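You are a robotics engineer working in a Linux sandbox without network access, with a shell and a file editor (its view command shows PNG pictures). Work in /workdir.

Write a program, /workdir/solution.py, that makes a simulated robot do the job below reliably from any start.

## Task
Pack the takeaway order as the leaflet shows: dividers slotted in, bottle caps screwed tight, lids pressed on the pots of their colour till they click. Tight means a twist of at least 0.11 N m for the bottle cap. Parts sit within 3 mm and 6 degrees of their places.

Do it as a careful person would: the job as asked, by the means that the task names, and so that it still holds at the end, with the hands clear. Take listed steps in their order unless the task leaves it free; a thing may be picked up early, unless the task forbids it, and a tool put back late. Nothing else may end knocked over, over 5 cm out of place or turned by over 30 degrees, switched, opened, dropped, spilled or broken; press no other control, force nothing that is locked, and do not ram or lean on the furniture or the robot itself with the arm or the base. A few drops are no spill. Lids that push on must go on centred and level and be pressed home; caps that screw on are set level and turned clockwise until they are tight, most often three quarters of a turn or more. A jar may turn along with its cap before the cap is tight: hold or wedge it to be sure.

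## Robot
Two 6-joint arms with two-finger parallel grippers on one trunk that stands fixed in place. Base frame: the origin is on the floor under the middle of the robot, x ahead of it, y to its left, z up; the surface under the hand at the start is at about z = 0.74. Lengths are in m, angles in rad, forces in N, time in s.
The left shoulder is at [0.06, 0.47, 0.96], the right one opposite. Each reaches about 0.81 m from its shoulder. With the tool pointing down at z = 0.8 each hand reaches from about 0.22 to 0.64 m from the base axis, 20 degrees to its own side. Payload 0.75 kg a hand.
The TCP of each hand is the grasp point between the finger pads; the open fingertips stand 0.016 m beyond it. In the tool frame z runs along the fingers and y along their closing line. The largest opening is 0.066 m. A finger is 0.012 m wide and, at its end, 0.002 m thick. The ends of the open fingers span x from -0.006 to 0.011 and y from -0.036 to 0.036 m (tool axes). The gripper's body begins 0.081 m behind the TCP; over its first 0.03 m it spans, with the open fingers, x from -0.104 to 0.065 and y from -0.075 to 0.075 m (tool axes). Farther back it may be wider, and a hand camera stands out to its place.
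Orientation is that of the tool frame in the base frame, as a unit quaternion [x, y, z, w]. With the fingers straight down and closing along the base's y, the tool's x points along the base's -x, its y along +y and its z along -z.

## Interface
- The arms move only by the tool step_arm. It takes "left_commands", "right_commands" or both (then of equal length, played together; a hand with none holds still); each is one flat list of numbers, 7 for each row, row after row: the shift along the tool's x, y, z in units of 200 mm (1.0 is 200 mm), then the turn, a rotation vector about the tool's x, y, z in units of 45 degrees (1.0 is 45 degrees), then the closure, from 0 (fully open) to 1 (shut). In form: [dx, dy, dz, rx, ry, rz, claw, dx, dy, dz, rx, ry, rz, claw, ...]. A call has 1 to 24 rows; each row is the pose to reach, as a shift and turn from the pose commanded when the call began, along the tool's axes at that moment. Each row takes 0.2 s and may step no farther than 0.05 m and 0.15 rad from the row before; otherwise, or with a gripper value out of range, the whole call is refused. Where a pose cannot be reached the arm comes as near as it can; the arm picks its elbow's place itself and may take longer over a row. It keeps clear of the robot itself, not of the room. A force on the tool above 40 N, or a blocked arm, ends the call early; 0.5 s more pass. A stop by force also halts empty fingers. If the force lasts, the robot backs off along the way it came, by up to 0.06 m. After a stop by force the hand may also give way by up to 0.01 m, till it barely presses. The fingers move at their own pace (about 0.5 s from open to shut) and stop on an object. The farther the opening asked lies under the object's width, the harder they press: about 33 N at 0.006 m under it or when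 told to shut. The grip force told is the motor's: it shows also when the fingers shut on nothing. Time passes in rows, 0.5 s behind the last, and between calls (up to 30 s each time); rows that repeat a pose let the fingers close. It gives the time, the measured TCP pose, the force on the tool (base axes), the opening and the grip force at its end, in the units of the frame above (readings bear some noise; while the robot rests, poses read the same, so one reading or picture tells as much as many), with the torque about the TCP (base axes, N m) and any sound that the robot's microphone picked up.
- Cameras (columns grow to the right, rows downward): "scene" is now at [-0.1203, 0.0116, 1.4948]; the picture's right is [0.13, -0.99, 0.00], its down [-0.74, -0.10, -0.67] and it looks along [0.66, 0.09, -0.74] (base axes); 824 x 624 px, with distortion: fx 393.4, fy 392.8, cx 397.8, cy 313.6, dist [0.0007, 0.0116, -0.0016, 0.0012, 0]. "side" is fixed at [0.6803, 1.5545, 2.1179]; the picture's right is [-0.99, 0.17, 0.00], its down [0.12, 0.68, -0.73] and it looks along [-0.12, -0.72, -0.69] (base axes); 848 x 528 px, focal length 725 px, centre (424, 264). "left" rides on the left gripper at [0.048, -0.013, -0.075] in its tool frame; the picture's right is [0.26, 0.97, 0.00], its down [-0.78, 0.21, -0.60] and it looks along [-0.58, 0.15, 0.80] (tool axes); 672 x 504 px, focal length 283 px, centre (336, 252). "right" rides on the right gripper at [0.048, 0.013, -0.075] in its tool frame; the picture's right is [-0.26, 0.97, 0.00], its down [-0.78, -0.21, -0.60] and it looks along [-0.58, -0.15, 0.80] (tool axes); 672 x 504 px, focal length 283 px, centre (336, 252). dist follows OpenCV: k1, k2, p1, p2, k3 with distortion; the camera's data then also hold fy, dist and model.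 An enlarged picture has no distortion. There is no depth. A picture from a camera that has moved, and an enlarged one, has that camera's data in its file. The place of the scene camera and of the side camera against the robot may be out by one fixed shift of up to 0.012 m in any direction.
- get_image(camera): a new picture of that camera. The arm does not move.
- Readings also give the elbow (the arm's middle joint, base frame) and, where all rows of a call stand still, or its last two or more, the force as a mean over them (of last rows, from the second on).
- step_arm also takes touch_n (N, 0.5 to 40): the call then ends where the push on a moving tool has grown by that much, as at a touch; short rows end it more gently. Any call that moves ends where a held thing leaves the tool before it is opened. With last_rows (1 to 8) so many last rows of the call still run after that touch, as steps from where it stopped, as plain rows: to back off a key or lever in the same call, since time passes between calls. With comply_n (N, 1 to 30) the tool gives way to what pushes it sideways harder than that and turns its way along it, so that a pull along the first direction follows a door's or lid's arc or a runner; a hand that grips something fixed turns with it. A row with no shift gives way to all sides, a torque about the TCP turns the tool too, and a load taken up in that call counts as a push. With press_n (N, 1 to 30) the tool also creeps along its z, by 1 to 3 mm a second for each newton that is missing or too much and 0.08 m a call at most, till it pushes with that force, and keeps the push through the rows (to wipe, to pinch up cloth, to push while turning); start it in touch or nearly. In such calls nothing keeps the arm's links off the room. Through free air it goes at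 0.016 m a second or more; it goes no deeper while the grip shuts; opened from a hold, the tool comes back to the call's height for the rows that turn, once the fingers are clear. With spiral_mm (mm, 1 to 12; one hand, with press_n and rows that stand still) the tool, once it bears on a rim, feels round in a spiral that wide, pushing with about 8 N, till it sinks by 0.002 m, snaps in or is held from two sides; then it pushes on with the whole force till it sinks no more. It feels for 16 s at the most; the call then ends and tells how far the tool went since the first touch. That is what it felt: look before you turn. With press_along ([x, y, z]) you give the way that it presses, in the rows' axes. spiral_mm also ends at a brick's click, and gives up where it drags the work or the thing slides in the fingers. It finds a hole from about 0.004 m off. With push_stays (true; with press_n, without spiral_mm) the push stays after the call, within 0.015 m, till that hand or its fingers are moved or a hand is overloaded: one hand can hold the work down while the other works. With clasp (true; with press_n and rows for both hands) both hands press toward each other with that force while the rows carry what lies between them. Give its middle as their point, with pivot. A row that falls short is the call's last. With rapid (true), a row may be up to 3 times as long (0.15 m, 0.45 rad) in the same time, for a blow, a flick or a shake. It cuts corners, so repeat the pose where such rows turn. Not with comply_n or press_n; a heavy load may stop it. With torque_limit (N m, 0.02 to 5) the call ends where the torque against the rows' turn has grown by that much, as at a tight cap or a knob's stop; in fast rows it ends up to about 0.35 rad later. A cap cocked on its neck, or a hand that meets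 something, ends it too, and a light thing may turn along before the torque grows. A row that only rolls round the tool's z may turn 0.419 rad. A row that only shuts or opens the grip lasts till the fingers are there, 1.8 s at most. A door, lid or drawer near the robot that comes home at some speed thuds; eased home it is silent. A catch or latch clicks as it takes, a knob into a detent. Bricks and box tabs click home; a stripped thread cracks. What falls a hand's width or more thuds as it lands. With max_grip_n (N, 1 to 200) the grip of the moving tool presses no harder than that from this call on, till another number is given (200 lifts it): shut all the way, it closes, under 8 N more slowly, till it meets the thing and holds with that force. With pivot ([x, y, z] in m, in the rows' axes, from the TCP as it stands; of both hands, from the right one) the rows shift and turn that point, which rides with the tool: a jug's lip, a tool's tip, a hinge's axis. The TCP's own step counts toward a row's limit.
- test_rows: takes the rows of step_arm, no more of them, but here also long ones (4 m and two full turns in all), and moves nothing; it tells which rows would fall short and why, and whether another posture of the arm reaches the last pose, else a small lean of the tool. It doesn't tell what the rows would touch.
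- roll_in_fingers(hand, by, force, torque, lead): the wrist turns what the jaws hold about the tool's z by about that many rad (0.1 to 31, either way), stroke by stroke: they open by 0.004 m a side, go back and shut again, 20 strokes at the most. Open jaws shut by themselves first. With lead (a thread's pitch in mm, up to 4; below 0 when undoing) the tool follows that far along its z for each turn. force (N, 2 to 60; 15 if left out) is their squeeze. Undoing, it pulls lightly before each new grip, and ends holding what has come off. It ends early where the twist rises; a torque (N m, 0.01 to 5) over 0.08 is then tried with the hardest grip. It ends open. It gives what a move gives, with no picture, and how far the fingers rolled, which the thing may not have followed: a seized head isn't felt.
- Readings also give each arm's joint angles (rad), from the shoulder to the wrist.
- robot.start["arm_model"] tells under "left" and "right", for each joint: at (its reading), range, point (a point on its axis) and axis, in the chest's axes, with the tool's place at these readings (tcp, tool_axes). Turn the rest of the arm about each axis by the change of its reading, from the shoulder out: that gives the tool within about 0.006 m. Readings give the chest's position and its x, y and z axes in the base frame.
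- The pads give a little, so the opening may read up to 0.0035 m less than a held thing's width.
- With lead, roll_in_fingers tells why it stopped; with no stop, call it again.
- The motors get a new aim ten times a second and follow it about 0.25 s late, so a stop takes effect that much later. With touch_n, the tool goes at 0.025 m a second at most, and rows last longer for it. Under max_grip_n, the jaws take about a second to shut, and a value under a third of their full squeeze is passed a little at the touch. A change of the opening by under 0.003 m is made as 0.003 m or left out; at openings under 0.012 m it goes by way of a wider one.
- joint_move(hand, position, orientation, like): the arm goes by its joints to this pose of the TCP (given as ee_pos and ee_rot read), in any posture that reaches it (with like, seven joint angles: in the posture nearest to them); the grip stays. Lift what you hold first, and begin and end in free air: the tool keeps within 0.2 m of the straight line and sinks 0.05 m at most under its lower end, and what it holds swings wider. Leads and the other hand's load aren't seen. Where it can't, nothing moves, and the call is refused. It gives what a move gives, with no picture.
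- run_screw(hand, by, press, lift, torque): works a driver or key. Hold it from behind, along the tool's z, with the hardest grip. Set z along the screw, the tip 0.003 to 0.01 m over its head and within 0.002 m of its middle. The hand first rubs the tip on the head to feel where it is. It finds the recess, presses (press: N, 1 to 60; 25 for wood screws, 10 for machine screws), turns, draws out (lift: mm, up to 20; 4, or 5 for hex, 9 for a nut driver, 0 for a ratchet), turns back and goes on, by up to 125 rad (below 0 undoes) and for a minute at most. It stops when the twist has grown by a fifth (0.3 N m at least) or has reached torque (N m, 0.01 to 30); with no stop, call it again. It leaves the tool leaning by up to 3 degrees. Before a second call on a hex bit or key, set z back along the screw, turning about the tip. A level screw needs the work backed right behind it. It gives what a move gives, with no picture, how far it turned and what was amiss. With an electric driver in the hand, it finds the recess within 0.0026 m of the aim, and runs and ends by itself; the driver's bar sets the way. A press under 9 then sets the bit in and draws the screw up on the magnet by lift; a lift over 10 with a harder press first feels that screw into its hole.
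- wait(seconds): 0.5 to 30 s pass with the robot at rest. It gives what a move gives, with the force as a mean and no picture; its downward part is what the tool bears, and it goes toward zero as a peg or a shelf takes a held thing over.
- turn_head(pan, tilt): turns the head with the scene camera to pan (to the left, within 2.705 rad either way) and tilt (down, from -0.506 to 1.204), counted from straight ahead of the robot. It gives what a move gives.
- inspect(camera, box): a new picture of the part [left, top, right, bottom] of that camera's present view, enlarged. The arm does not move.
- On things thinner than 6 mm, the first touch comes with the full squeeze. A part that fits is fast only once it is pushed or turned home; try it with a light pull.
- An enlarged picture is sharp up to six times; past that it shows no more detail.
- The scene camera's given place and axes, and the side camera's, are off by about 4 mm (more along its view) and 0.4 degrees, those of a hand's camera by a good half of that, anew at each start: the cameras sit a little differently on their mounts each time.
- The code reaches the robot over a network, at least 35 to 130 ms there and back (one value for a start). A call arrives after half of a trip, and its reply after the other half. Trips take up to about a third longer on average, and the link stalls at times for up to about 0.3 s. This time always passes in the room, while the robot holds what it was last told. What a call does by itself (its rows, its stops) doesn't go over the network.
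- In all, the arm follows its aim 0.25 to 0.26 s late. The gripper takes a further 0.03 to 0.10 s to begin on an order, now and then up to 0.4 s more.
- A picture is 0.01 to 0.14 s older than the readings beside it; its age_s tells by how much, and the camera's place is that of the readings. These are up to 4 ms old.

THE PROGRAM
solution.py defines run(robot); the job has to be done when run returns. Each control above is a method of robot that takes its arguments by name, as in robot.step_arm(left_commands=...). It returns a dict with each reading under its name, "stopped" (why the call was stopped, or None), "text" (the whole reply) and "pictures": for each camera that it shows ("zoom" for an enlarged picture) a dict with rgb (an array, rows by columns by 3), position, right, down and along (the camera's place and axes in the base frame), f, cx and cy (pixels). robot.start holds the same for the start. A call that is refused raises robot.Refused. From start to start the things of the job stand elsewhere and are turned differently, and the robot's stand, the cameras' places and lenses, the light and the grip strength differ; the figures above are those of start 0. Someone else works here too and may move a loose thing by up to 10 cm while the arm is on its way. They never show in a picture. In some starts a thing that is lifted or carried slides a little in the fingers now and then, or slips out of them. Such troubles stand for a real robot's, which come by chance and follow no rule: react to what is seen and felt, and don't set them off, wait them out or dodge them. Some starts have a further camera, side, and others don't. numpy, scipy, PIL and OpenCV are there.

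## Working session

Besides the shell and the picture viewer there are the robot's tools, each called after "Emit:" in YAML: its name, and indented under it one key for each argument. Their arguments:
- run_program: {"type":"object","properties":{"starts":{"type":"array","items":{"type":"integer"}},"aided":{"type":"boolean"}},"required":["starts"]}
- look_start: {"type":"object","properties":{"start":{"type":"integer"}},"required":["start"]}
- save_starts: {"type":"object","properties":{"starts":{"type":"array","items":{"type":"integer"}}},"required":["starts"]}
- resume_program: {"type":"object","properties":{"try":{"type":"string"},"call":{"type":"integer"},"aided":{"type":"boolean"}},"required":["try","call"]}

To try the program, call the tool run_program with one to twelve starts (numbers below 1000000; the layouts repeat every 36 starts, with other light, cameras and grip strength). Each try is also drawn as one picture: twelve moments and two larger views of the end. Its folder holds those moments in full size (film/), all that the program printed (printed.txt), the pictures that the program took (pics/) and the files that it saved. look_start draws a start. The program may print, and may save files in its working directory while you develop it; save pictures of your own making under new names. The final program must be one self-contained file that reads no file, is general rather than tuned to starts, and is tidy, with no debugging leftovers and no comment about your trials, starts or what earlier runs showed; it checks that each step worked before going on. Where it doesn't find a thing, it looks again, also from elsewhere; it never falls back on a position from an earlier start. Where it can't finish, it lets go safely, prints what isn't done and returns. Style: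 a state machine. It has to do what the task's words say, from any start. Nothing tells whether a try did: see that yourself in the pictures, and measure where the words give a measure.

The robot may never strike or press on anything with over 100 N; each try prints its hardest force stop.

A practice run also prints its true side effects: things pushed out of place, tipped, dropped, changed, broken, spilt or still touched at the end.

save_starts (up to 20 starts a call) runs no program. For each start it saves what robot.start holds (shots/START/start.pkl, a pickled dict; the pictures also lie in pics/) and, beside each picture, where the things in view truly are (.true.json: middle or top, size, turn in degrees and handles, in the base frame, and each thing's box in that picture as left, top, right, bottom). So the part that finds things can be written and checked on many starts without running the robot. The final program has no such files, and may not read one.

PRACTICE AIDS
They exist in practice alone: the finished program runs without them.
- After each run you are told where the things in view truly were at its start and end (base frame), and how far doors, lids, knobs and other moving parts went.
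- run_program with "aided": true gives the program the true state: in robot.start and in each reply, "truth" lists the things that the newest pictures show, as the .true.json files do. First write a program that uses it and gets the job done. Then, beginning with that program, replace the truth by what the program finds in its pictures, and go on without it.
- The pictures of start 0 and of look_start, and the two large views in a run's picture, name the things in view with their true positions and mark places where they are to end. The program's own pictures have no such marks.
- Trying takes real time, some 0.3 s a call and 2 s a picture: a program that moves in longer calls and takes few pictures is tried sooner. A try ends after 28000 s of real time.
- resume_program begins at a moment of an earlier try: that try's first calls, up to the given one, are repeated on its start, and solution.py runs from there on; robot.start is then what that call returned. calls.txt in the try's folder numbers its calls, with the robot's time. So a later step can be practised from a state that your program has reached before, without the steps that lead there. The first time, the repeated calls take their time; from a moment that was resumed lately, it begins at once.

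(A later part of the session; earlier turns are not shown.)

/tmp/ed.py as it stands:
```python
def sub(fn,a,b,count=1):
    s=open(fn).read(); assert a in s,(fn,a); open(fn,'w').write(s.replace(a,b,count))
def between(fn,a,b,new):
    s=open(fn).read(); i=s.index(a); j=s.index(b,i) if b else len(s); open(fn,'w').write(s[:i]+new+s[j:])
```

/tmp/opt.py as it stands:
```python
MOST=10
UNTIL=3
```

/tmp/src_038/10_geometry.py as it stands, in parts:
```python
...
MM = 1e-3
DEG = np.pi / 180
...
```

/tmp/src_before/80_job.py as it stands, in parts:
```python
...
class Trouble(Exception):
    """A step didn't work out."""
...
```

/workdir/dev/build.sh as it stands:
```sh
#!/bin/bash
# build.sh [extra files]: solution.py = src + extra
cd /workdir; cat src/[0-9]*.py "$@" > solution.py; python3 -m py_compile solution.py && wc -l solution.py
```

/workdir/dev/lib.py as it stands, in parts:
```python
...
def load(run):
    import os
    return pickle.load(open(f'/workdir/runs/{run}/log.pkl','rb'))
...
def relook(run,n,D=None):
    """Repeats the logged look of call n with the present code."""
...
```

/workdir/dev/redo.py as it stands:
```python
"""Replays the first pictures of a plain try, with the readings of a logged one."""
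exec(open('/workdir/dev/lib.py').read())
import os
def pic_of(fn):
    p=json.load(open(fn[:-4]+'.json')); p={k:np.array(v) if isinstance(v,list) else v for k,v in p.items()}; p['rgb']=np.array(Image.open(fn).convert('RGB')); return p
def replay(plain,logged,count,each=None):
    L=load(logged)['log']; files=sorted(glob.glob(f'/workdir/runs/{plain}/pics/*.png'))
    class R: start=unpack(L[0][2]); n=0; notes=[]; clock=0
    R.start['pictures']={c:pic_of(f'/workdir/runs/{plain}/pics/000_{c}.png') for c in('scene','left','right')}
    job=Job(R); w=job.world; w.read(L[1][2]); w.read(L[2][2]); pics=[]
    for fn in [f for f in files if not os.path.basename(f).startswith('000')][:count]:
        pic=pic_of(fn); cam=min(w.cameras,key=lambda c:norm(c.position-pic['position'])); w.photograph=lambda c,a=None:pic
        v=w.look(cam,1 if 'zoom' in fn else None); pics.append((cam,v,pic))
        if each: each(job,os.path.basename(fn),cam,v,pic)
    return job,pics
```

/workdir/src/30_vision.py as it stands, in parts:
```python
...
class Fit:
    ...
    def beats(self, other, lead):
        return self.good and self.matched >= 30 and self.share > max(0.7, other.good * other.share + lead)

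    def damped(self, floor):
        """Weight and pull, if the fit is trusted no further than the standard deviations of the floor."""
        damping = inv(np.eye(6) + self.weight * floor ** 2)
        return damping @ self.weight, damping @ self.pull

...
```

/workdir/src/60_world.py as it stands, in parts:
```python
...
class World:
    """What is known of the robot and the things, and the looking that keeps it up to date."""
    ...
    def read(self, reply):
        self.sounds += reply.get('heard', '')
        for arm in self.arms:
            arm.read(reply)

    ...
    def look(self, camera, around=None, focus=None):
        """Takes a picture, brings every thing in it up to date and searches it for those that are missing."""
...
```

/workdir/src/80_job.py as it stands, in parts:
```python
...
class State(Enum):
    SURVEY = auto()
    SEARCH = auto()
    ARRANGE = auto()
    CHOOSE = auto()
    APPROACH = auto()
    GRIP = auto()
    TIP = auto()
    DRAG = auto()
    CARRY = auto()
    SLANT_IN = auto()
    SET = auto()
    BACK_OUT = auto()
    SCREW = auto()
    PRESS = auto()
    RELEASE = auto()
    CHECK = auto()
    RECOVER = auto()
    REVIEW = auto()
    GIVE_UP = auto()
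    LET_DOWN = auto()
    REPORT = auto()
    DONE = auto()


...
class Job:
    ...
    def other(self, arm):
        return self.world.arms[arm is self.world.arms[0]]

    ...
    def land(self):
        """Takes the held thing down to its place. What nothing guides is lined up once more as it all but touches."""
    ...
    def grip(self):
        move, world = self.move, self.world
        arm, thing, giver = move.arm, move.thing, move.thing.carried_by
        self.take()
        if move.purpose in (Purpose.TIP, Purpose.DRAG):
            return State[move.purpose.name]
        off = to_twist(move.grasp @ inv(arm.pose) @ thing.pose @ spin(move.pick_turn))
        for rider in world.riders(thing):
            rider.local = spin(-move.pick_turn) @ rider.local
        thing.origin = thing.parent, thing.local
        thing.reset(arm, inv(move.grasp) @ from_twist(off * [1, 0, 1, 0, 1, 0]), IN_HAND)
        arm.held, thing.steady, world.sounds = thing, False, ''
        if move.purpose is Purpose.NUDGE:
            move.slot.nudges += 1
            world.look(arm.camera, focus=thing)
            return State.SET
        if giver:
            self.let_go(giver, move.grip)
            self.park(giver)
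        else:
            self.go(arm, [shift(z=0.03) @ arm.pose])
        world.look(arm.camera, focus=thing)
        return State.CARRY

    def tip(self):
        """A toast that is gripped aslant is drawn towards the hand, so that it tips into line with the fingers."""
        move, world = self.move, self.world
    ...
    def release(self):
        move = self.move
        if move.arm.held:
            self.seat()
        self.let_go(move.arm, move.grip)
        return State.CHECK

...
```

```bash
cd /workdir && export OMP_NUM_THREADS=1 OPENBLAS_NUM_THREADS=1 && python3 - <<'E'
exec(open('/tmp/ed.py').read())
J='src/80_job.py'
sub(J,'''    DRAG = auto()
''','''    DRAG = auto()
    PUT_BACK = auto()
''')
sub(J,'''        world.look(arm.camera, focus=thing)
        return State.CARRY
''','''        world.look(arm.camera, focus=thing)
        sunk = (move.grasp @ thing.local)[2, 3] < -12 * MM
        return State.PUT_BACK if sunk and thing.origin[0] is None else State.CARRY

    def put_back(self):
        """A thing that has all but slid out of the fingers is set down where it was, to be gripped anew."""
        move = self.move
        self.move = replace(move, onto=None, slot=None, place=move.thing.origin[1], set_turn=move.pick_turn)
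        self.land()
        self.release()
        raise Trouble(f'the {move.thing.kind} has slid in the fingers')
''')
E
cat dev/resume.py; python3 dev/track.py 040_start34 176 176 toast | cut -c1-200; cat > /tmp/p.py <<'E'
exec(open('/workdir/dev/lib.py').read())
D=load('040_start34')
job,cam,around,pic,tr=relook('040_start34',176,D); w=job.world; t=job.move.thing; w.look(cam,None,t); print((job.move.grasp@t.local)[:3,3]/MM)
E
python3 /tmp/p.py; (python3 dev/plan.py $(seq 0 2 35) > /tmp/a1.txt 2>&1 & python3 dev/plan.py $(seq 1 2 35) > /tmp/a2.txt 2>&1; wait); cat /tmp/a1.txt /tmp/a2.txt | sort -n | cut -c1-220
```

```text
"""resume.py RUN CALL [STATE]: writes /tmp/resume.py with the job as it was after that call."""
import sys,pickle,base64
D=pickle.load(open(f'/workdir/runs/{sys.argv[1]}/log.pkl','rb')); n=int(sys.argv[2])
m=[m for m in D['marks'] if m[0]==n and (len(sys.argv)<4 or m[1]==sys.argv[3])][0]
open('/tmp/resume.py','w').write('RESUME=(%d,%r)\n'%(n,base64.b64encode(m[2]).decode())); print(m[1],len(m[2]))
176 l GRIP [596.5 481.3 810. ] y-43.0 l0.4 -> [596.5 481.3 810. ] y-43.0 l0.4 85/115 TRUE [224. 374. 780.] y90 t0 [594. 480. 782.] y-42 t1
0 14s 
1 24s sh:r15@29OFFER40 sh:l4@22H16 sh:r14@29OFFER30 sh:l4@29H16 ret:r11@36R grt:r8@15R grd:r20@43R red:r9R
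2 16s to:l9R
3 16s to:l7R grt:r10@29 grd:r10R
4 17s lo:l9@43 yet:r9@43 ret:r9@8R grt:r9@15R yed:r8@43
5 20s lo:l8@43 grt:r8R ret:r9@15R
6 23s grd:r12@36R to:l8R
7 20s sh:r10@36 to:l7@8R to:l5@22TIP-16 to:l6@12R
8 25s to:l10@8R to:l21@43TIP16 yet:r11@43R grt:r9@22R ret:r9R red:r10@22R grd:r11R yed:r13@43R
9 19s yet:r9@29R ret:r10@22R
10 25s ret:r10@22R grt:r8@8R grd:r13@36R red:r9@8R
11 22s to:l7R to:l10@22R
12 18s sh:r18@36OFFER50 sh:l3@29H-30 sh:r13@22 grd:r9@43 P:r12@29
13 17s sh:r14@29OFFER30 sh:l4@29H16 ret:r10@50 grt:r8R red:r9@50
14 25s ret:r11@29R grt:l10@29 yet:r9@8R yed:r9@8R
15 18s to:l14R grd:l9@8R
16 19s ret:r8R grt:r8@8R grd:r9R red:r9@8R
17 20s sh:r14@29OFFER30 sh:l4@29H16 sh:r14@29OFFER30 sh:l4@29H16 to:r11@36R grt:r10@29R grd:r9R
18 19s sh:r15@36OFFER40 sh:l3@8H40 sh:r13@36 ret:r9@43 grd:r10@22R
19 17s 
20 26s ~14/0 ret:r8R grd:r9@15R red:r8@8R
21 19s ret:r9@8R yed:r8R
22 29s sh:r17@36OFFER40 sh:l4@8H40 grt:r9R ~0/15 yet:r7@29 grd:r10@8R red:r14@29R
23 20s ret:r9R grt:r9@15R grd:r9R red:r9@15R
24 19s lo:l10@43 grt:r8R ret:r8R grd:r8R yed:r8@15R
25 22s grt:r12@43R ret:r9R red:r8R yed:r8@43
26 17s to:l9@43
27 20s to:l7R
28 25s grt:r10@8R ret:r11R grd:r12@36R red:r11@8R yed:r13@22R
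29 21s sh:r14@29OFFER30 sh:l4@29H16
30 14s 
31 16s grt:l8@29R sh:r8@36 to:l6R
32 34s ca:l12@18DRAG0[-30. -10.]+18 grt:r10@29R yet:r8@8R ret:r11@15R red:r34@43R grd:r12@29R yed:r20R yed:l12@43
33 24s to:r10@36 bo:l6R grt:r11@15R ret:r10R ~0/18 grt:r4@8 red:r11@8R
34 46s ra:r8@9DRAG45[ 14. -14.]+0 to:l5@18TIP0 red:r9R grd:r10R yed:r11R
35 18s grt:r9@36R grt:r9@15R grd:r9RTraceback (most recent call last):
  File "/tmp/p.py", line 3, in <module>
    job,cam,around,pic,tr=relook('040_start34',176,D); w=job.world; t=job.move.thing; w.look(cam,None,t); print((job.move.grasp@t.local)[:3,3]/MM)
                                                                                      ~~~~~~^^^^^^^^^^^^
TypeError: relook.<locals>.<lambda>() takes from 1 to 2 positional arguments but 3 were given
```

```bash
cd /workdir && export OMP_NUM_THREADS=1 OPENBLAS_NUM_THREADS=1 && sed -n '80,95p' dev/lib.py; cat > /tmp/p.py <<'E'
exec(open('/workdir/dev/lib.py').read())
D=load('040_start34')
job,cam,around,pic,tr=relook('040_start34',176,D); w=job.world; t=job.move.thing; w.look(cam,None); print((job.move.grasp@t.local)[:3,3]/MM)
job,cam,around,pic,tr=relook('040_start34',176,D); w=job.world; t=job.move.thing; World.look(w,cam,None,t); print((job.move.grasp@t.local)[:3,3]/MM)
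print([(m[0],m[1]) for m in D['marks'] if 160<m[0]<180])
E
python3 /tmp/p.py
```

```text
        if not hasattr(t,'steady'): t.steady=bool(t.fit and t.fit.good) and cam_before(D,n)!=name and D['log'][n-1-D['first']][0] in('inspect','get_image')
    look=w.look; w.look=lambda c,a=None: look(c,a,job.move and job.move.thing)
    r=unpack(D['log'][n-D['first']][2]); pic=list(r['pictures'].values())[0]
    w.photograph=lambda c,a=None: pic; cam=w.scene if name=='scene' else w.arms[name=='right'].camera
    return job,cam,around,pic,r.get('truth')
def show(run,ns,k=1,fn='/tmp/a.png',raw=False):
    D=load(run); ims=[]
    for n in [n for n in ns if any(l[0]==n for l in D['looks'])]:
        job,cam,around,pic,tr=relook(run,n,D); w=job.world; v=w.look(cam,around)
        im=cv2.resize(pic['rgb'],None,fx=k,fy=k,interpolation=cv2.INTER_CUBIC) if raw else overlay(w,cam,v,pic,k)
        ims.append(label(im,'%d %s %s'%(n,cam.name,job.state.name)))
        print(n,' '.join('%s:%d/%d'%(t.kind[:3]+t.kind[-1],t.fit.matched,t.fit.expected) for t in w.things if t.fit),'missing',[t.kind for t in w.things if not t.known])
    sheet(ims,fn,min(2040,sum(i.shape[1]+4 for i in ims)))
[3.8091 0.     2.3235]
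[3.8091 0.     2.3235]
[(162, 'CHECK'), (163, 'CHOOSE'), (163, 'REVIEW'), (167, 'CHOOSE'), (167, 'APPROACH'), (169, 'GRIP'), (176, 'CARRY')]
```

```bash
cd /workdir && export OMP_NUM_THREADS=1 OPENBLAS_NUM_THREADS=1 && cat > /tmp/p.py <<'E'
exec(open('/workdir/dev/lib.py').read())
D=load('040_start34')
job,cam,around,pic,tr=relook('040_start34',176,D); w=job.world; t=job.move.thing
f0=w.fit
def fit(view,camera,thing,riders=(),jump=np.zeros(6)):
    f=f0(view,camera,thing,riders,jump)
    if thing is t: print(jump,f.matched,f.expected,f.surprise,f.good,(f.twist/np.repeat([MM,DEG],3)).round(1))
    return f
w.fit=fit; w.look(cam,None); print((job.move.grasp@t.local)[:3,3]/MM)
E
python3 /tmp/p.py; grep -n "def beats" -A2 src/30_vision.py
```

```text
[0.005  0.0003 0.004  0.01   0.09   0.01  ] 85 115 46.75149986623116 False [  1.   -0.  -28.2  -0.1  -0.5  -0.1]
[0.0175 0.001  0.014  0.035  0.315  0.035 ] 89 130 4.899711659314371 True [  3.6   0.1 -30.8  -0.4  -0.5  -0.2]
[3.8091 0.     2.3235]
217:    def beats(self, other, lead):
218-        return self.good and self.matched >= 30 and self.share > max(0.7, other.good * other.share + lead)
219-
```

```bash
cd /workdir && export OMP_NUM_THREADS=1 OPENBLAS_NUM_THREADS=1 && python3 - <<'E'
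exec(open('/tmp/ed.py').read())
between('src/30_vision.py','    def beats(self','    def damped(','''    def beats(self, other, lead):
        """Whether this fit from a wider search is much better than another, or bears out one that seemed too far off."""
        far_off = other.share > 0.65 and not other.good
        return self.good and self.matched >= 30 and (far_off or self.share > max(0.7, other.share + lead))

''')
sub('src/30_vision.py','is much better than another, or bears out one that seemed too far off','is much better than another, or bears out one that seemed far off')
E
python3 /tmp/p.py; awk 'length>120' src/*.py; python3 dev/resume.py 040_start34 169 GRIP; printf 'MOST=10\n' > /tmp/opt.py; dev/build.sh dev/harness.py dev/x_run.py /tmp/opt.py /tmp/resume.py; sed -n 160,172p runs/040_start34/calls.txt
```

```text
[0.005  0.0003 0.004  0.01   0.09   0.01  ] 85 115 46.75149986623116 False [  1.   -0.  -28.2  -0.1  -0.5  -0.1]
[0.0175 0.001  0.014  0.035  0.315  0.035 ] 89 130 4.899711659314371 True [  3.6   0.1 -30.8  -0.4  -0.5  -0.2]
[  7.9086   0.0869 -28.3489]
GRIP 267941
2752 solution.py
160 183.5 s step_arm
161 184.5 s step_arm
162 185.9 s step_arm
163 185.9 s get_image
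164 191.9 s step_arm
165 191.9 s inspect
166 192.1 s inspect
167 192.6 s inspect
168 198.0 s step_arm
169 198.1 s get_image
170 199.3 s step_arm
171 199.4 s get_image
172 201.3 s step_arm
```

Emit:
resume_program:
  try: "040_start34"
  call: 169
  aided: true

```text
start 34: the program ran to its end; ended at 1326 s after 847 calls; force stops 0; side effects: none; picture: runs/041_start34/film.png
truly, at the start (base frame, m): takeaway carrier middle [0.385, 0.15, 0.757], turned -90.0 degrees; long divider middle [0.287, -0.118, 0.766], turned -89.0 degrees; short divider middle [0.207, -0.119, 0.766], turned -89.0 degrees; short divider middle [0.247, -0.119, 0.766], turned -89.0 degrees; ayran bottle middle [0.524, 0.159, 0.8], turned -15.0 degrees; ayran bottle middle [0.345, 0.499, 0.8], turned 48.0 degrees; ayran bottle middle [0.364, 0.593, 0.8], turned 117.0 degrees; relish pot middle [0.36, -0.087, 0.766], turned 42.0 degrees; mustard pot middle [0.51, 0.247, 0.766], turned -25.0 degrees; herb dip pot middle [0.537, 0.038, 0.766], turned -157.0 degrees; wrapped toast middle [0.224, 0.374, 0.78], turned 90.0 degrees; wrapped toast middle [0.594, 0.482, 0.78], turned -42.0 degrees; bottle cap middle [0.254, 0.071, 0.747], turned -28.0 degrees; bottle cap middle [0.324, 0.352, 0.747], turned -22.0 degrees; bottle cap middle [0.241, 0.507, 0.747], turned 46.0 degrees; red pot lid middle [0.552, -0.213, 0.745], turned -109.0 degrees
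truly, at the end (base frame, m): takeaway carrier middle [0.375, 0.15, 0.757], turned -91.0 degrees; long divider middle [0.375, 0.15, 0.762], turned -91.0 degrees; short divider middle [0.375, 0.183, 0.762], turned -1.0 degrees; short divider middle [0.374, 0.118, 0.762], turned -1.0 degrees; ayran bottle middle [0.342, 0.151, 0.803], turned -75.0 degrees; ayran bottle middle [0.344, 0.216, 0.803], turned -60.0 degrees; ayran bottle middle [0.342, 0.086, 0.803], turned 16.0 degrees; relish pot middle [0.405, 0.085, 0.769], turned -36.0 degrees; mustard pot middle [0.407, 0.15, 0.769], turned 41.0 degrees; herb dip pot middle [0.409, 0.213, 0.769], turned 44.0 degrees; wrapped toast middle [0.377, 0.267, 0.783], turned 179.0 degrees; wrapped toast middle [0.373, 0.033, 0.783], turned -1.0 degrees; bottle cap middle [0.342, 0.086, 0.859], turned -144.0 degrees; bottle cap middle [0.342, 0.151, 0.859], turned 84.0 degrees; bottle cap middle [0.344, 0.216, 0.859], turned 135.0 degrees; red pot lid middle [0.405, 0.085, 0.793], turned -162.0 degrees
put_back: the toast has slid in the fingers
The order is packed.
true lr0.0 sr0.7 sr0.8 tt0.0 tt0.0 be0.8 be0.7 be0.6 cp0.8/z-5 cp0.7/z-5 cp0.6/z-5 rt1.5 yt0.8 gt1.5 rd1.5
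calls 1016 clock 1323.0 done 17
```

```bash
cd /workdir && dev/build.sh && awk 'length>120' solution.py | wc -l && python3 -c "import ast;ast.parse(open('solution.py').read())" && grep -c "harness\|pickle" solution.py; cp solution.py /tmp/final_042.py; rm -rf /tmp/src_042; cp -r src /tmp/src_042; python3 -c "print([(n,n%36) for n in (207,208,212,214,216,217,219,224,228,231)])"
```

```text
2639 solution.py
0
0
[(207, 27), (208, 28), (212, 32), (214, 34), (216, 0), (217, 1), (219, 3), (224, 8), (228, 12), (231, 15)]
```

Emit:
run_program:
  starts: [207,208,212,214,216,217,219,224,228,231]

```text
start 207: the program ran to its end; ended at 1458 s after 1152 calls; force stops 0; side effects: none; picture: runs/042_start207/film.png
truly, at the start (base frame, m): takeaway carrier middle [0.435, 0.0, 0.757], turned -90.0 degrees; long divider middle [0.316, -0.332, 0.766], turned -90.0 degrees; short divider middle [0.236, -0.331, 0.766], turned -90.0 degrees; short divider middle [0.276, -0.332, 0.766], turned -90.0 degrees; ayran bottle middle [0.565, -0.047, 0.8], turned 138.0 degrees; ayran bottle middle [0.57, 0.135, 0.8], turned -50.0 degrees; ayran bottle middle [0.506, 0.236, 0.8], turned 60.0 degrees; relish pot middle [0.708, -0.396, 0.766], turned 45.0 degrees; mustard pot middle [0.565, -0.176, 0.766], turned 68.0 degrees; herb dip pot middle [0.567, -0.305, 0.766], turned -54.0 degrees; wrapped toast middle [0.483, 0.434, 0.78], turned 97.0 degrees; wrapped toast middle [0.363, 0.279, 0.78], turned -61.0 degrees; bottle cap middle [0.453, 0.334, 0.747], turned -62.0 degrees; bottle cap middle [0.244, 0.442, 0.747], turned -176.0 degrees; bottle cap middle [0.274, 0.046, 0.747], turned 10.0 degrees; red pot lid middle [0.4, -0.344, 0.745], turned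 -65.0 degrees
truly, at the end (base frame, m): takeaway carrier middle [0.425, 0.004, 0.757], turned -90.0 degrees; long divider middle [0.424, 0.004, 0.762], turned -90.0 degrees; short divider middle [0.424, -0.028, 0.762], turned -180.0 degrees; short divider middle [0.425, 0.036, 0.762], turned 0.0 degrees; ayran bottle middle [0.457, -0.061, 0.803], turned 125.0 degrees; ayran bottle middle [0.459, 0.07, 0.803], turned -130.0 degrees; ayran bottle middle [0.457, 0.004, 0.803], turned 5.0 degrees; relish pot middle [0.394, 0.069, 0.769], turned 87.0 degrees; mustard pot middle [0.392, 0.004, 0.769], turned 81.0 degrees; herb dip pot middle [0.392, -0.061, 0.769], turned 100.0 degrees; wrapped toast middle [0.424, -0.114, 0.783], turned -1.0 degrees; wrapped toast middle [0.425, 0.121, 0.783], turned 0.0 degrees; bottle cap middle [0.457, -0.061, 0.859], turned 80.0 degrees; bottle cap middle [0.459, 0.07, 0.859], turned 154.0 degrees; bottle cap middle [0.457, 0.004, 0.859], turned 120.0 degrees; red pot lid middle [0.394, 0.069, 0.793], turned 6.0 degrees
The order is packed.

start 208: the program ran to its end; ended at 1290 s after 1014 calls; force stops 0; side effects: none; picture: runs/042_start208/film.png
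truly, at the start (base frame, m): takeaway carrier middle [0.453, 0.169, 0.757], turned -135.0 degrees; long divider middle [0.341, -0.105, 0.766], turned -83.0 degrees; short divider middle [0.262, -0.115, 0.766], turned -83.0 degrees; short divider middle [0.302, -0.11, 0.766], turned -83.0 degrees; ayran bottle middle [0.472, 0.36, 0.8], turned 89.0 degrees; ayran bottle middle [0.576, 0.437, 0.8], turned -106.0 degrees; ayran bottle middle [0.6, 0.599, 0.8], turned -10.0 degrees; relish pot middle [0.518, -0.318, 0.766], turned -103.0 degrees; mustard pot middle [0.491, -0.034, 0.766], turned 47.0 degrees; herb dip pot middle [0.595, -0.235, 0.766], turned -130.0 degrees; wrapped toast middle [0.356, 0.387, 0.78], turned -81.0 degrees; wrapped toast middle [0.462, 0.485, 0.78], turned -71.0 degrees; bottle cap middle [0.251, 0.124, 0.747], turned -85.0 degrees; bottle cap middle [0.514, 0.673, 0.747], turned 57.0 degrees; bottle cap middle [0.498, 0.607, 0.747], turned -100.0 degrees; red pot lid middle [0.485, -0.198, 0.745], turned -55.0 degrees
truly, at the end (base frame, m): takeaway carrier middle [0.446, 0.178, 0.757], turned -136.0 degrees; long divider middle [0.446, 0.179, 0.762], turned 44.0 degrees; short divider middle [0.469, 0.201, 0.762], turned -46.0 degrees; short divider middle [0.423, 0.156, 0.762], turned -46.0 degrees; ayran bottle middle [0.47, 0.246, 0.803], turned 115.0 degrees; ayran bottle middle [0.423, 0.203, 0.803], turned -108.0 degrees; ayran bottle middle [0.376, 0.156, 0.803], turned -12.0 degrees; relish pot middle [0.421, 0.11, 0.769], turned -162.0 degrees; mustard pot middle [0.469, 0.155, 0.769], turned 175.0 degrees; herb dip pot middle [0.514, 0.199, 0.769], turned -112.0 degrees; wrapped toast middle [0.53, 0.259, 0.783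], turned -46.0 degrees; wrapped toast middle [0.361, 0.097, 0.783], turned -46.0 degrees; bottle cap middle [0.47, 0.246, 0.859], turned -140.0 degrees; bottle cap middle [0.376, 0.156, 0.859], turned 176.0 degrees; bottle cap middle [0.423, 0.203, 0.859], turned 15.0 degrees; red pot lid middle [0.421, 0.11, 0.794], turned -156.0 degrees
approach: the yellow lid is not where it was
The order is packed.

start 212: the program ran to its end; ended at 1423 s after 1112 calls; force stops 0; side effects: none; picture: runs/042_start212/film.png
truly, at the start (base frame, m): takeaway carrier middle [0.518, 0.126, 0.757], turned 172.0 degrees; long divider middle [0.368, -0.129, 0.766], turned -98.0 degrees; short divider middle [0.288, -0.118, 0.766], turned -98.0 degrees; short divider middle [0.328, -0.124, 0.766], turned -98.0 degrees; ayran bottle middle [0.475, 0.39, 0.8], turned 7.0 degrees; ayran bottle middle [0.753, 0.41, 0.8], turned 153.0 degrees; ayran bottle middle [0.569, 0.275, 0.8], turned -6.0 degrees; relish pot middle [0.355, -0.299, 0.766], turned 69.0 degrees; mustard pot middle [0.521, -0.116, 0.766], turned -178.0 degrees; herb dip pot middle [0.673, -0.231, 0.766], turned 148.0 degrees; wrapped toast middle [0.347, 0.507, 0.78], turned 100.0 degrees; wrapped toast middle [0.397, 0.33, 0.78], turned -88.0 degrees; bottle cap middle [0.635, 0.358, 0.747], turned 144.0 degrees; bottle cap middle [0.46, 0.485, 0.747], turned -148.0 degrees; bottle cap middle [0.67, 0.565, 0.747], turned -38.0 degrees; red pot lid middle [0.648, -0.056, 0.745], turned 8.0 degrees
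truly, at the end (base frame, m): takeaway carrier middle [0.487, 0.124, 0.757], turned -170.0 degrees; long divider middle [0.487, 0.124, 0.762], turned 10.0 degrees; short divider middle [0.52, 0.13, 0.762], turned -82.0 degrees; short divider middle [0.455, 0.119, 0.762], turned -80.0 degrees; ayran bottle middle [0.492, 0.093, 0.803], turned -47.0 degrees; ayran bottle middle [0.428, 0.082, 0.803], turned 133.0 degrees; ayran bottle middle [0.557, 0.104, 0.803], turned -49.0 degrees; relish pot middle [0.545, 0.168, 0.769], turned 103.0 degrees; mustard pot middle [0.482, 0.155, 0.769], turned -68.0 degrees; herb dip pot middle [0.417, 0.144, 0.769], turned -55.0 degrees; wrapped toast middle [0.602, 0.145, 0.783], turned 100.0 degrees; wrapped toast middle [0.371, 0.104, 0.783], turned -80.0 degrees; bottle cap middle [0.557, 0.104, 0.859], turned -109.0 degrees; bottle cap middle [0.492, 0.093, 0.859], turned -37.0 degrees; bottle cap middle [0.428, 0.082, 0.859], turned 59.0 degrees; red pot lid middle [0.545, 0.168, 0.793], turned 109.0 degrees
approach: the cap is not where it was
The order is packed.

start 214: the program ran to its end; ended at 1226 s after 942 calls; force stops 0; side effects: none; picture: runs/042_start214/film.png
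truly, at the start (base frame, m): takeaway carrier middle [0.385, 0.15, 0.757], turned -90.0 degrees; long divider middle [0.287, -0.118, 0.766], turned -89.0 degrees; short divider middle [0.207, -0.119, 0.766], turned -89.0 degrees; short divider middle [0.247, -0.119, 0.766], turned -89.0 degrees; ayran bottle middle [0.524, 0.159, 0.8], turned -15.0 degrees; ayran bottle middle [0.345, 0.499, 0.8], turned 48.0 degrees; ayran bottle middle [0.364, 0.593, 0.8], turned 117.0 degrees; relish pot middle [0.36, -0.087, 0.766], turned 42.0 degrees; mustard pot middle [0.51, 0.247, 0.766], turned -25.0 degrees; herb dip pot middle [0.537, 0.038, 0.766], turned -157.0 degrees; wrapped toast middle [0.224, 0.374, 0.78], turned 90.0 degrees; wrapped toast middle [0.594, 0.482, 0.78], turned -42.0 degrees; bottle cap middle [0.254, 0.071, 0.747], turned -28.0 degrees; bottle cap middle [0.324, 0.352, 0.747], turned -22.0 degrees; bottle cap middle [0.241, 0.507, 0.747], turned 46.0 degrees; red pot lid middle [0.552, -0.213, 0.745], turned -109.0 degrees
truly, at the end (base frame, m): takeaway carrier middle [0.374, 0.154, 0.757], turned -90.0 degrees; long divider middle [0.374, 0.154, 0.762], turned -90.0 degrees; short divider middle [0.374, 0.187, 0.762], turned 0.0 degrees; short divider middle [0.375, 0.122, 0.762], turned -2.0 degrees; ayran bottle middle [0.342, 0.154, 0.803], turned -56.0 degrees; ayran bottle middle [0.342, 0.088, 0.803], turned -68.0 degrees; ayran bottle middle [0.343, 0.219, 0.803], turned 25.0 degrees; relish pot middle [0.407, 0.09, 0.769], turned -31.0 degrees; mustard pot middle [0.407, 0.155, 0.769], turned -46.0 degrees; herb dip pot middle [0.408, 0.218, 0.769], turned 41.0 degrees; wrapped toast middle [0.375, 0.271, 0.783], turned 180.0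 degrees; wrapped toast middle [0.374, 0.038, 0.783], turned 0.0 degrees; bottle cap middle [0.342, 0.088, 0.859], turned -171.0 degrees; bottle cap middle [0.342, 0.154, 0.859], turned 130.0 degrees; bottle cap middle [0.343, 0.219, 0.859], turned 163.0 degrees; red pot lid middle [0.407, 0.09, 0.793], turned -103.0 degrees
approach: the green pot is not where it was
The order is packed.

start 216: the program ran to its end; ended at 1283 s after 986 calls; force stops 0; side effects: none; picture: runs/042_start216/film.png
truly, at the start (base frame, m): takeaway carrier middle [0.432, 0.064, 0.757], turned -88.0 degrees; long divider middle [0.316, -0.237, 0.766], turned -90.0 degrees; short divider middle [0.236, -0.236, 0.766], turned -90.0 degrees; short divider middle [0.276, -0.236, 0.766], turned -90.0 degrees; ayran bottle middle [0.584, 0.324, 0.8], turned 28.0 degrees; ayran bottle middle [0.587, 0.215, 0.8], turned -137.0 degrees; ayran bottle middle [0.365, 0.361, 0.8], turned 178.0 degrees; relish pot middle [0.541, -0.413, 0.766], turned 166.0 degrees; mustard pot middle [0.306, 0.13, 0.766], turned 0.0 degrees; herb dip pot middle [0.61, 0.105, 0.766], turned 36.0 degrees; wrapped toast middle [0.494, 0.432, 0.78], turned 145.0 degrees; wrapped toast middle [0.347, 0.581, 0.78], turned -175.0 degrees; bottle cap middle [0.255, 0.269, 0.747], turned 109.0 degrees; bottle cap middle [0.482, 0.267, 0.747], turned -45.0 degrees; bottle cap middle [0.473, 0.523, 0.747], turned -158.0 degrees; red pot lid middle [0.607, -0.056, 0.745], turned 24.0 degrees
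truly, at the end (base frame, m): takeaway carrier middle [0.429, 0.067, 0.757], turned -88.0 degrees; long divider middle [0.429, 0.068, 0.762], turned 92.0 degrees; short divider middle [0.43, 0.036, 0.762], turned 1.0 degrees; short divider middle [0.429, 0.1, 0.762], turned 3.0 degrees; ayran bottle middle [0.464, 0.003, 0.803], turned -72.0 degrees; ayran bottle middle [0.461, 0.068, 0.803], turned 167.0 degrees; ayran bottle middle [0.461, 0.134, 0.803], turned 125.0 degrees; relish pot middle [0.394, 0.131, 0.769], turned -177.0 degrees; mustard pot middle [0.397, 0.067, 0.769], turned 9.0 degrees; herb dip pot middle [0.398, 0.003, 0.769], turned 29.0 degrees; wrapped toast middle [0.426, 0.184, 0.783], turned -178.0 degrees; wrapped toast middle [0.432, -0.05, 0.783], turned 2.0 degrees; bottle cap middle [0.461, 0.134, 0.859], turned -143.0 degrees; bottle cap middle [0.464, 0.003, 0.859], turned 84.0 degrees; bottle cap middle [0.461, 0.068, 0.859], turned -73.0 degrees; red pot lid middle [0.394, 0.131, 0.793], turned 46.0 degrees
The order is packed.

start 217: the program ran to its end; ended at 1524 s after 1143 calls; force stops 0; side effects: none; picture: runs/042_start217/film.png
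truly, at the start (base frame, m): takeaway carrier middle [0.436, 0.111, 0.757], turned 68.0 degrees; long divider middle [0.456, -0.25, 0.766], turned -81.0 degrees; short divider middle [0.377, -0.262, 0.766], turned -81.0 degrees; short divider middle [0.417, -0.256, 0.766], turned -81.0 degrees; ayran bottle middle [0.646, 0.246, 0.8], turned 55.0 degrees; ayran bottle middle [0.685, 0.366, 0.8], turned -28.0 degrees; ayran bottle middle [0.572, 0.547, 0.8], turned -49.0 degrees; relish pot middle [0.648, -0.111, 0.766], turned 118.0 degrees; mustard pot middle [0.674, -0.354, 0.766], turned 179.0 degrees; herb dip pot middle [0.533, -0.097, 0.766], turned 132.0 degrees; wrapped toast middle [0.542, 0.39, 0.78], turned -94.0 degrees; wrapped toast middle [0.386, 0.367, 0.78], turned -8.0 degrees; bottle cap middle [0.475, 0.443, 0.747], turned 112.0 degrees; bottle cap middle [0.308, 0.442, 0.747], turned 19.0 degrees; bottle cap middle [0.372, 0.5, 0.747], turned -167.0 degrees; red pot lid middle [0.548, -0.265, 0.745], turned -163.0 degrees
truly, at the end (base frame, m): takeaway carrier middle [0.431, 0.126, 0.757], turned 68.0 degrees; long divider middle [0.431, 0.126, 0.762], turned -112.0 degrees; short divider middle [0.444, 0.157, 0.762], turned 158.0 degrees; short divider middle [0.419, 0.096, 0.762], turned 158.0 degrees; ayran bottle middle [0.461, 0.115, 0.803], turned -10.0 degrees; ayran bottle middle [0.487, 0.174, 0.803], turned -120.0 degrees; ayran bottle middle [0.437, 0.054, 0.803], turned -175.0 degrees; relish pot middle [0.426, 0.2, 0.769], turned -161.0 degrees; mustard pot middle [0.402, 0.137, 0.769], turned -173.0 degrees; herb dip pot middle [0.377, 0.078, 0.769], turned 146.0 degrees; wrapped toast middle [0.475, 0.234, 0.783],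 turned -22.0 degrees; wrapped toast middle [0.389, 0.017, 0.783], turned -22.0 degrees; bottle cap middle [0.437, 0.054, 0.859], turned -147.0 degrees; bottle cap middle [0.487, 0.174, 0.859], turned 157.0 degrees; bottle cap middle [0.461, 0.115, 0.859], turned -79.0 degrees; red pot lid middle [0.426, 0.2, 0.793], turned -24.0 degrees
carry: stopped in row 3 (left hand): the held thing left the tool; the commanded pose is now the measured one
The order is packed.

start 219: the program ran to its end; ended at 1522 s after 1117 calls; force stops 0; side effects: none; picture: runs/042_start219/film.png
truly, at the start (base frame, m): takeaway carrier middle [0.498, 0.028, 0.757], turned -90.0 degrees; long divider middle [0.332, -0.189, 0.766], turned -98.0 degrees; short divider middle [0.253, -0.178, 0.766], turned -98.0 degrees; short divider middle [0.293, -0.183, 0.766], turned -98.0 degrees; ayran bottle middle [0.499, 0.389, 0.8], turned -86.0 degrees; ayran bottle middle [0.42, 0.488, 0.8], turned 65.0 degrees; ayran bottle middle [0.386, 0.347, 0.8], turned -77.0 degrees; relish pot middle [0.478, -0.338, 0.766], turned -89.0 degrees; mustard pot middle [0.529, -0.22, 0.766], turned 69.0 degrees; herb dip pot middle [0.347, -0.438, 0.766], turned -1.0 degrees; wrapped toast middle [0.284, 0.335, 0.78], turned 86.0 degrees; wrapped toast middle [0.646, 0.464, 0.78], turned 51.0 degrees; bottle cap middle [0.376, 0.173, 0.747], turned -108.0 degrees; bottle cap middle [0.357, 0.033, 0.747], turned 96.0 degrees; bottle cap middle [0.245, 0.528, 0.747], turned 62.0 degrees; red pot lid middle [0.425, -0.259, 0.745], turned -79.0 degrees
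truly, at the end (base frame, m): takeaway carrier middle [0.491, 0.028, 0.757], turned -90.0 degrees; long divider middle [0.49, 0.028, 0.762], turned 90.0 degrees; short divider middle [0.491, 0.061, 0.762], turned 0.0 degrees; short divider middle [0.49, -0.004, 0.762], turned 0.0 degrees; ayran bottle middle [0.523, -0.036, 0.803], turned -150.0 degrees; ayran bottle middle [0.522, 0.028, 0.803], turned -59.0 degrees; ayran bottle middle [0.524, 0.093, 0.803], turned -167.0 degrees; relish pot middle [0.459, 0.093, 0.769], turned -21.0 degrees; mustard pot middle [0.459, 0.028, 0.769], turned 83.0 degrees; herb dip pot middle [0.46, -0.037, 0.769], turned 131.0 degrees; wrapped toast middle [0.491, -0.089, 0.783], turned 0.0 degrees; wrapped toast middle [0.491, 0.145, 0.783], turned 0.0 degrees; bottle cap middle [0.523, -0.036, 0.859], turned -58.0 degrees; bottle cap middle [0.523, 0.028, 0.859], turned -90.0 degrees; bottle cap middle [0.524, 0.093, 0.859], turned -79.0 degrees; red pot lid middle [0.459, 0.093, 0.793], turned 11.0 degrees
approach: the cap is not where it was
The order is packed.

start 224: the program ran to its end; ended at 1420 s after 1093 calls; force stops 0; side effects: none; picture: runs/042_start224/film.png
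truly, at the start (base frame, m): takeaway carrier middle [0.484, 0.068, 0.757], turned 15.0 degrees; long divider middle [0.459, -0.156, 0.766], turned -72.0 degrees; short divider middle [0.383, -0.181, 0.766], turned -72.0 degrees; short divider middle [0.421, -0.168, 0.766], turned -72.0 degrees; ayran bottle middle [0.616, 0.314, 0.8], turned -104.0 degrees; ayran bottle middle [0.524, 0.486, 0.8], turned -141.0 degrees; ayran bottle middle [0.608, 0.225, 0.8], turned -154.0 degrees; relish pot middle [0.611, -0.45, 0.766], turned -180.0 degrees; mustard pot middle [0.761, -0.364, 0.766], turned -131.0 degrees; herb dip pot middle [0.627, -0.196, 0.766], turned 173.0 degrees; wrapped toast middle [0.373, 0.333, 0.78], turned -27.0 degrees; wrapped toast middle [0.78, 0.373, 0.78], turned -112.0 degrees; bottle cap middle [0.479, 0.225, 0.747], turned -122.0 degrees; bottle cap middle [0.474, 0.406, 0.747], turned 179.0 degrees; bottle cap middle [0.485, 0.309, 0.747], turned 98.0 degrees; red pot lid middle [0.598, -0.119, 0.745], turned 179.0 degrees
truly, at the end (base frame, m): takeaway carrier middle [0.481, 0.077, 0.757], turned 14.0 degrees; long divider middle [0.481, 0.076, 0.762], turned -166.0 degrees; short divider middle [0.45, 0.069, 0.762], turned -76.0 degrees; short divider middle [0.513, 0.084, 0.762], turned -76.0 degrees; ayran bottle middle [0.552, 0.059, 0.803], turned -167.0 degrees; ayran bottle middle [0.426, 0.029, 0.803], turned 174.0 degrees; ayran bottle middle [0.491, 0.044, 0.803], turned 177.0 degrees; relish pot middle [0.537, 0.124, 0.769], turned -95.0 degrees; mustard pot middle [0.474, 0.108, 0.769], turned -64.0 degrees; herb dip pot middle [0.41, 0.093, 0.769], turned 156.0 degrees; wrapped toast middle [0.594, 0.105, 0.783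], turned 104.0 degrees; wrapped toast middle [0.368, 0.047, 0.783], turned 104.0 degrees; bottle cap middle [0.552, 0.059, 0.859], turned 13.0 degrees; bottle cap middle [0.426, 0.029, 0.859], turned -63.0 degrees; bottle cap middle [0.491, 0.044, 0.859], turned -133.0 degrees; red pot lid middle [0.537, 0.124, 0.794], turned -150.0 degrees
The order is packed.

start 228: the program ran to its end; ended at 1275 s after 962 calls; force stops 0; side effects: none; picture: runs/042_start228/film.png
truly, at the start (base frame, m): takeaway carrier middle [0.437, 0.011, 0.757], turned -143.0 degrees; long divider middle [0.284, -0.291, 0.766], turned -100.0 degrees; short divider middle [0.205, -0.276, 0.766], turned -100.0 degrees; short divider middle [0.245, -0.283, 0.766], turned -100.0 degrees; ayran bottle middle [0.4, 0.304, 0.8], turned -113.0 degrees; ayran bottle middle [0.216, 0.405, 0.8], turned 73.0 degrees; ayran bottle middle [0.489, 0.393, 0.8], turned -17.0 degrees; relish pot middle [0.468, -0.4, 0.766], turned -102.0 degrees; mustard pot middle [0.65, -0.18, 0.766], turned 30.0 degrees; herb dip pot middle [0.371, -0.447, 0.766], turned -37.0 degrees; wrapped toast middle [0.318, 0.535, 0.78], turned -29.0 degrees; wrapped toast middle [0.261, 0.324, 0.78], turned -9.0 degrees; bottle cap middle [0.244, -0.071, 0.747], turned -131.0 degrees; bottle cap middle [0.394, 0.217, 0.747], turned -4.0 degrees; bottle cap middle [0.288, 0.243, 0.747], turned -35.0 degrees; red pot lid middle [0.531, -0.199, 0.745], turned -160.0 degrees
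truly, at the end (base frame, m): takeaway carrier middle [0.438, 0.008, 0.757], turned -141.0 degrees; long divider middle [0.438, 0.008, 0.762], turned -141.0 degrees; short divider middle [0.413, -0.013, 0.762], turned 128.0 degrees; short divider middle [0.463, 0.029, 0.762], turned 130.0 degrees; ayran bottle middle [0.368, -0.009, 0.803], turned 146.0 degrees; ayran bottle middle [0.417, 0.032, 0.803], turned -83.0 degrees; ayran bottle middle [0.467, 0.075, 0.803], turned -37.0 degrees; relish pot middle [0.408, -0.058, 0.769], turned -112.0 degrees; mustard pot middle [0.459, -0.016, 0.769], turned 99.0 degrees; herb dip pot middle [0.508, 0.024, 0.769], turned 87.0 degrees; wrapped toast middle [0.347, -0.066, 0.783], turned -51.0 degrees; wrapped toast middle [0.528, 0.082, 0.783], turned -51.0 degrees; bottle cap middle [0.417, 0.032, 0.859], turned 92.0 degrees; bottle cap middle [0.368, -0.009, 0.859], turned 143.0 degrees; bottle cap middle [0.467, 0.075, 0.859], turned 122.0 degrees; red pot lid middle [0.408, -0.058, 0.793], turned -151.0 degrees
approach: the cap is not where it was
carry: stopped in row 6 (right hand): the held thing left the tool; the commanded pose is now the measured one
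choose: no hand can get at the yellow pot
choose: no hand can get at the yellow pot
choose: no hand can get at the yellow pot
The order is packed.

start 231: the program ran to its end; ended at 1566 s after 1191 calls; force stops 0; side effects: none; picture: runs/042_start231/film.png
truly, at the start (base frame, m): takeaway carrier middle [0.476, -0.064, 0.757], turned 179.0 degrees; long divider middle [0.391, -0.296, 0.766], turned -95.0 degrees; short divider middle [0.311, -0.289, 0.766], turned -95.0 degrees; short divider middle [0.351, -0.292, 0.766], turned -95.0 degrees; ayran bottle middle [0.578, 0.365, 0.8], turned 121.0 degrees; ayran bottle middle [0.644, 0.114, 0.8], turned 126.0 degrees; ayran bottle middle [0.48, 0.324, 0.8], turned -171.0 degrees; relish pot middle [0.557, -0.402, 0.766], turned 105.0 degrees; mustard pot middle [0.566, -0.225, 0.766], turned -103.0 degrees; herb dip pot middle [0.599, -0.303, 0.766], turned -90.0 degrees; wrapped toast middle [0.342, 0.217, 0.78], turned -16.0 degrees; wrapped toast middle [0.331, 0.438, 0.78], turned 42.0 degrees; bottle cap middle [0.564, 0.236, 0.747], turned 34.0 degrees; bottle cap middle [0.604, 0.526, 0.747], turned -3.0 degrees; bottle cap middle [0.461, 0.468, 0.747], turned -37.0 degrees; red pot lid middle [0.485, -0.206, 0.745], turned -80.0 degrees
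truly, at the end (base frame, m): takeaway carrier middle [0.481, -0.065, 0.757], turned 180.0 degrees; long divider middle [0.48, -0.065, 0.762], turned 180.0 degrees; short divider middle [0.513, -0.065, 0.762], turned 91.0 degrees; short divider middle [0.448, -0.064, 0.762], turned -90.0 degrees; ayran bottle middle [0.481, -0.032, 0.803], turned 52.0 degrees; ayran bottle middle [0.546, -0.033, 0.803], turned 59.0 degrees; ayran bottle middle [0.416, -0.031, 0.803], turned 129.0 degrees; relish pot middle [0.416, -0.096, 0.769], turned 56.0 degrees; mustard pot middle [0.481, -0.098, 0.769], turned -80.0 degrees; herb dip pot middle [0.546, -0.097, 0.769], turned -60.0 degrees; wrapped toast middle [0.598, -0.066, 0.783], turned -90.0 degrees; wrapped toast middle [0.363, -0.064, 0.783], turned -91.0 degrees; bottle cap middle [0.546, -0.033, 0.859], turned 89.0 degrees; bottle cap middle [0.481, -0.032, 0.859], turned 98.0 degrees; bottle cap middle [0.416, -0.031, 0.859], turned -10.0 degrees; red pot lid middle [0.416, -0.096, 0.793], turned -147.0 degrees
The order is packed.
```

```bash
cd /workdir; cmp solution.py /tmp/final_042.py && echo same; cat dev/ends.py; ls runs | tail -15
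```

```text
same
"""ends.py RUN [N...]: fits the packed carrier afresh in the last review's pictures (or in those numbered)."""
exec(open('/workdir/dev/redo.py').read())
def ends(run,numbers=(),draw=False,upto=7):
    files=sorted(glob.glob(f'/workdir/runs/{run}/pics/*.png'),key=lambda f:int(os.path.basename(f).split('_')[0]))
    files=[f for f in files if int(os.path.basename(f).split('_')[0]) in numbers] if numbers else files[-3:]
    L=load('037_start27')['log']
    class R: start=unpack(L[0][2]); n=0; notes=[]; clock=0
    R.start['pictures']={c:pic_of(f'/workdir/runs/{run}/pics/000_{c}.png') for c in('scene','left','right')}
    job=Job(R); w=job.world; pics=[pic_of(f) for f in files]
    for a in w.arms: a.bodies=lambda:[]
    cams=[Camera(w.belief,'c',given_pose(p),sigmas(8,10,0.5,0.5) if p['position'][2]>1.4 else sigmas(6,6,3,3)) for p in pics]
    views=[]
    for c,p in zip(cams,pics):
        px=p['rgb'].reshape(-1,3).astype(float); m=px.mean(1); ok=(np.abs(px/m[:,None]-1).max(1)<0.15)&(m>70)&(m<160)
        views.append(View(p,np.median(px[ok],0)))
    for t in w.things: t.found=False
    ca=w.carrier; best=None
    p=pics[0]; ray=given_pose(p)[:3,:3]@np.r_[(views[0].size/2-views[0].centre)/p['f'],1]; mid=p['position']+ray*(TABLE+.04-p['position'][2])/ray[2]
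    ca.found=True; slots=[s for st in job.steps[:upto] for s in st]; used=[]
    for s in slots:
        t=next(t for t in w.things if t.kind==s.kind and t not in used); used.append(t); t.found=True
        t.reset(s.below.thing if s.below else ca,s.place,GRIPS[s.kind].play); s.fill(t)
        if s.below: s.fasten()
    for yaw in np.arange(0,360,10)*DEG:
        ca.put_on_table(upright([*mid[:2],TABLE],yaw)); ca.loosen(sigmas(8,0,0,0))
        f=w.fit(views[0],cams[0],ca,w.riders(ca))
        if f and (best is None or f.support>best[0].support): best=f,ca.pose@from_twist(f.twist)
    ca.put_on_table(best[1]); ims=[]
    for rep in range(2):
        for c,v in zip(cams,views):
            f=w.fit(v,c,ca,w.riders(ca))
            if f: w.absorb(ca.sensitivity_from(c),f,sigmas(1.5,1.5,.4,.4))
        if rep==0: continue
    out=[]
    for c,v,p in zip(cams,views,pics):
        for t in [ca]+used:
            if not t.fast: w.measure(v,c,t,False)
        out.append(' '.join('%s %d/%d'%(t.kind[:2],t.fit.matched,t.fit.expected) for t in [ca]+used[3:5] if t.fit))
        if draw:
            im=p['rgb'].copy()
            for t in [ca]+used: draw_edges(im,v,Edges(v,w.group(c,[t]),inv(c.pose)@t.pose))
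            ims.append(im)
    print(run,' | '.join(out))
    for s in slots:
        if not s.below:
            e=to_twist(inv(s.place)@s.thing.local); sd=np.sqrt(np.diag(s.thing.doubt(ca)))
            print('  %-14s miss %.1f %.1f'%(s.kind,s.miss[0]/MM,s.miss[1]/DEG),(e/np.repeat([MM,DEG],3)).round(1),(sd/np.repeat([MM,DEG],3)).round(1))
    if draw: sheet(ims)
if __name__=='__main__':
    ends(sys.argv[1],[int(a) for a in sys.argv[2:] if a[0]!='-'],'-v' in sys.argv)
038_start34
038_start35
040_start32
040_start34
041_start34
042_start207
042_start208
042_start212
042_start214
042_start216
042_start217
042_start219
042_start224
042_start228
042_start231
```

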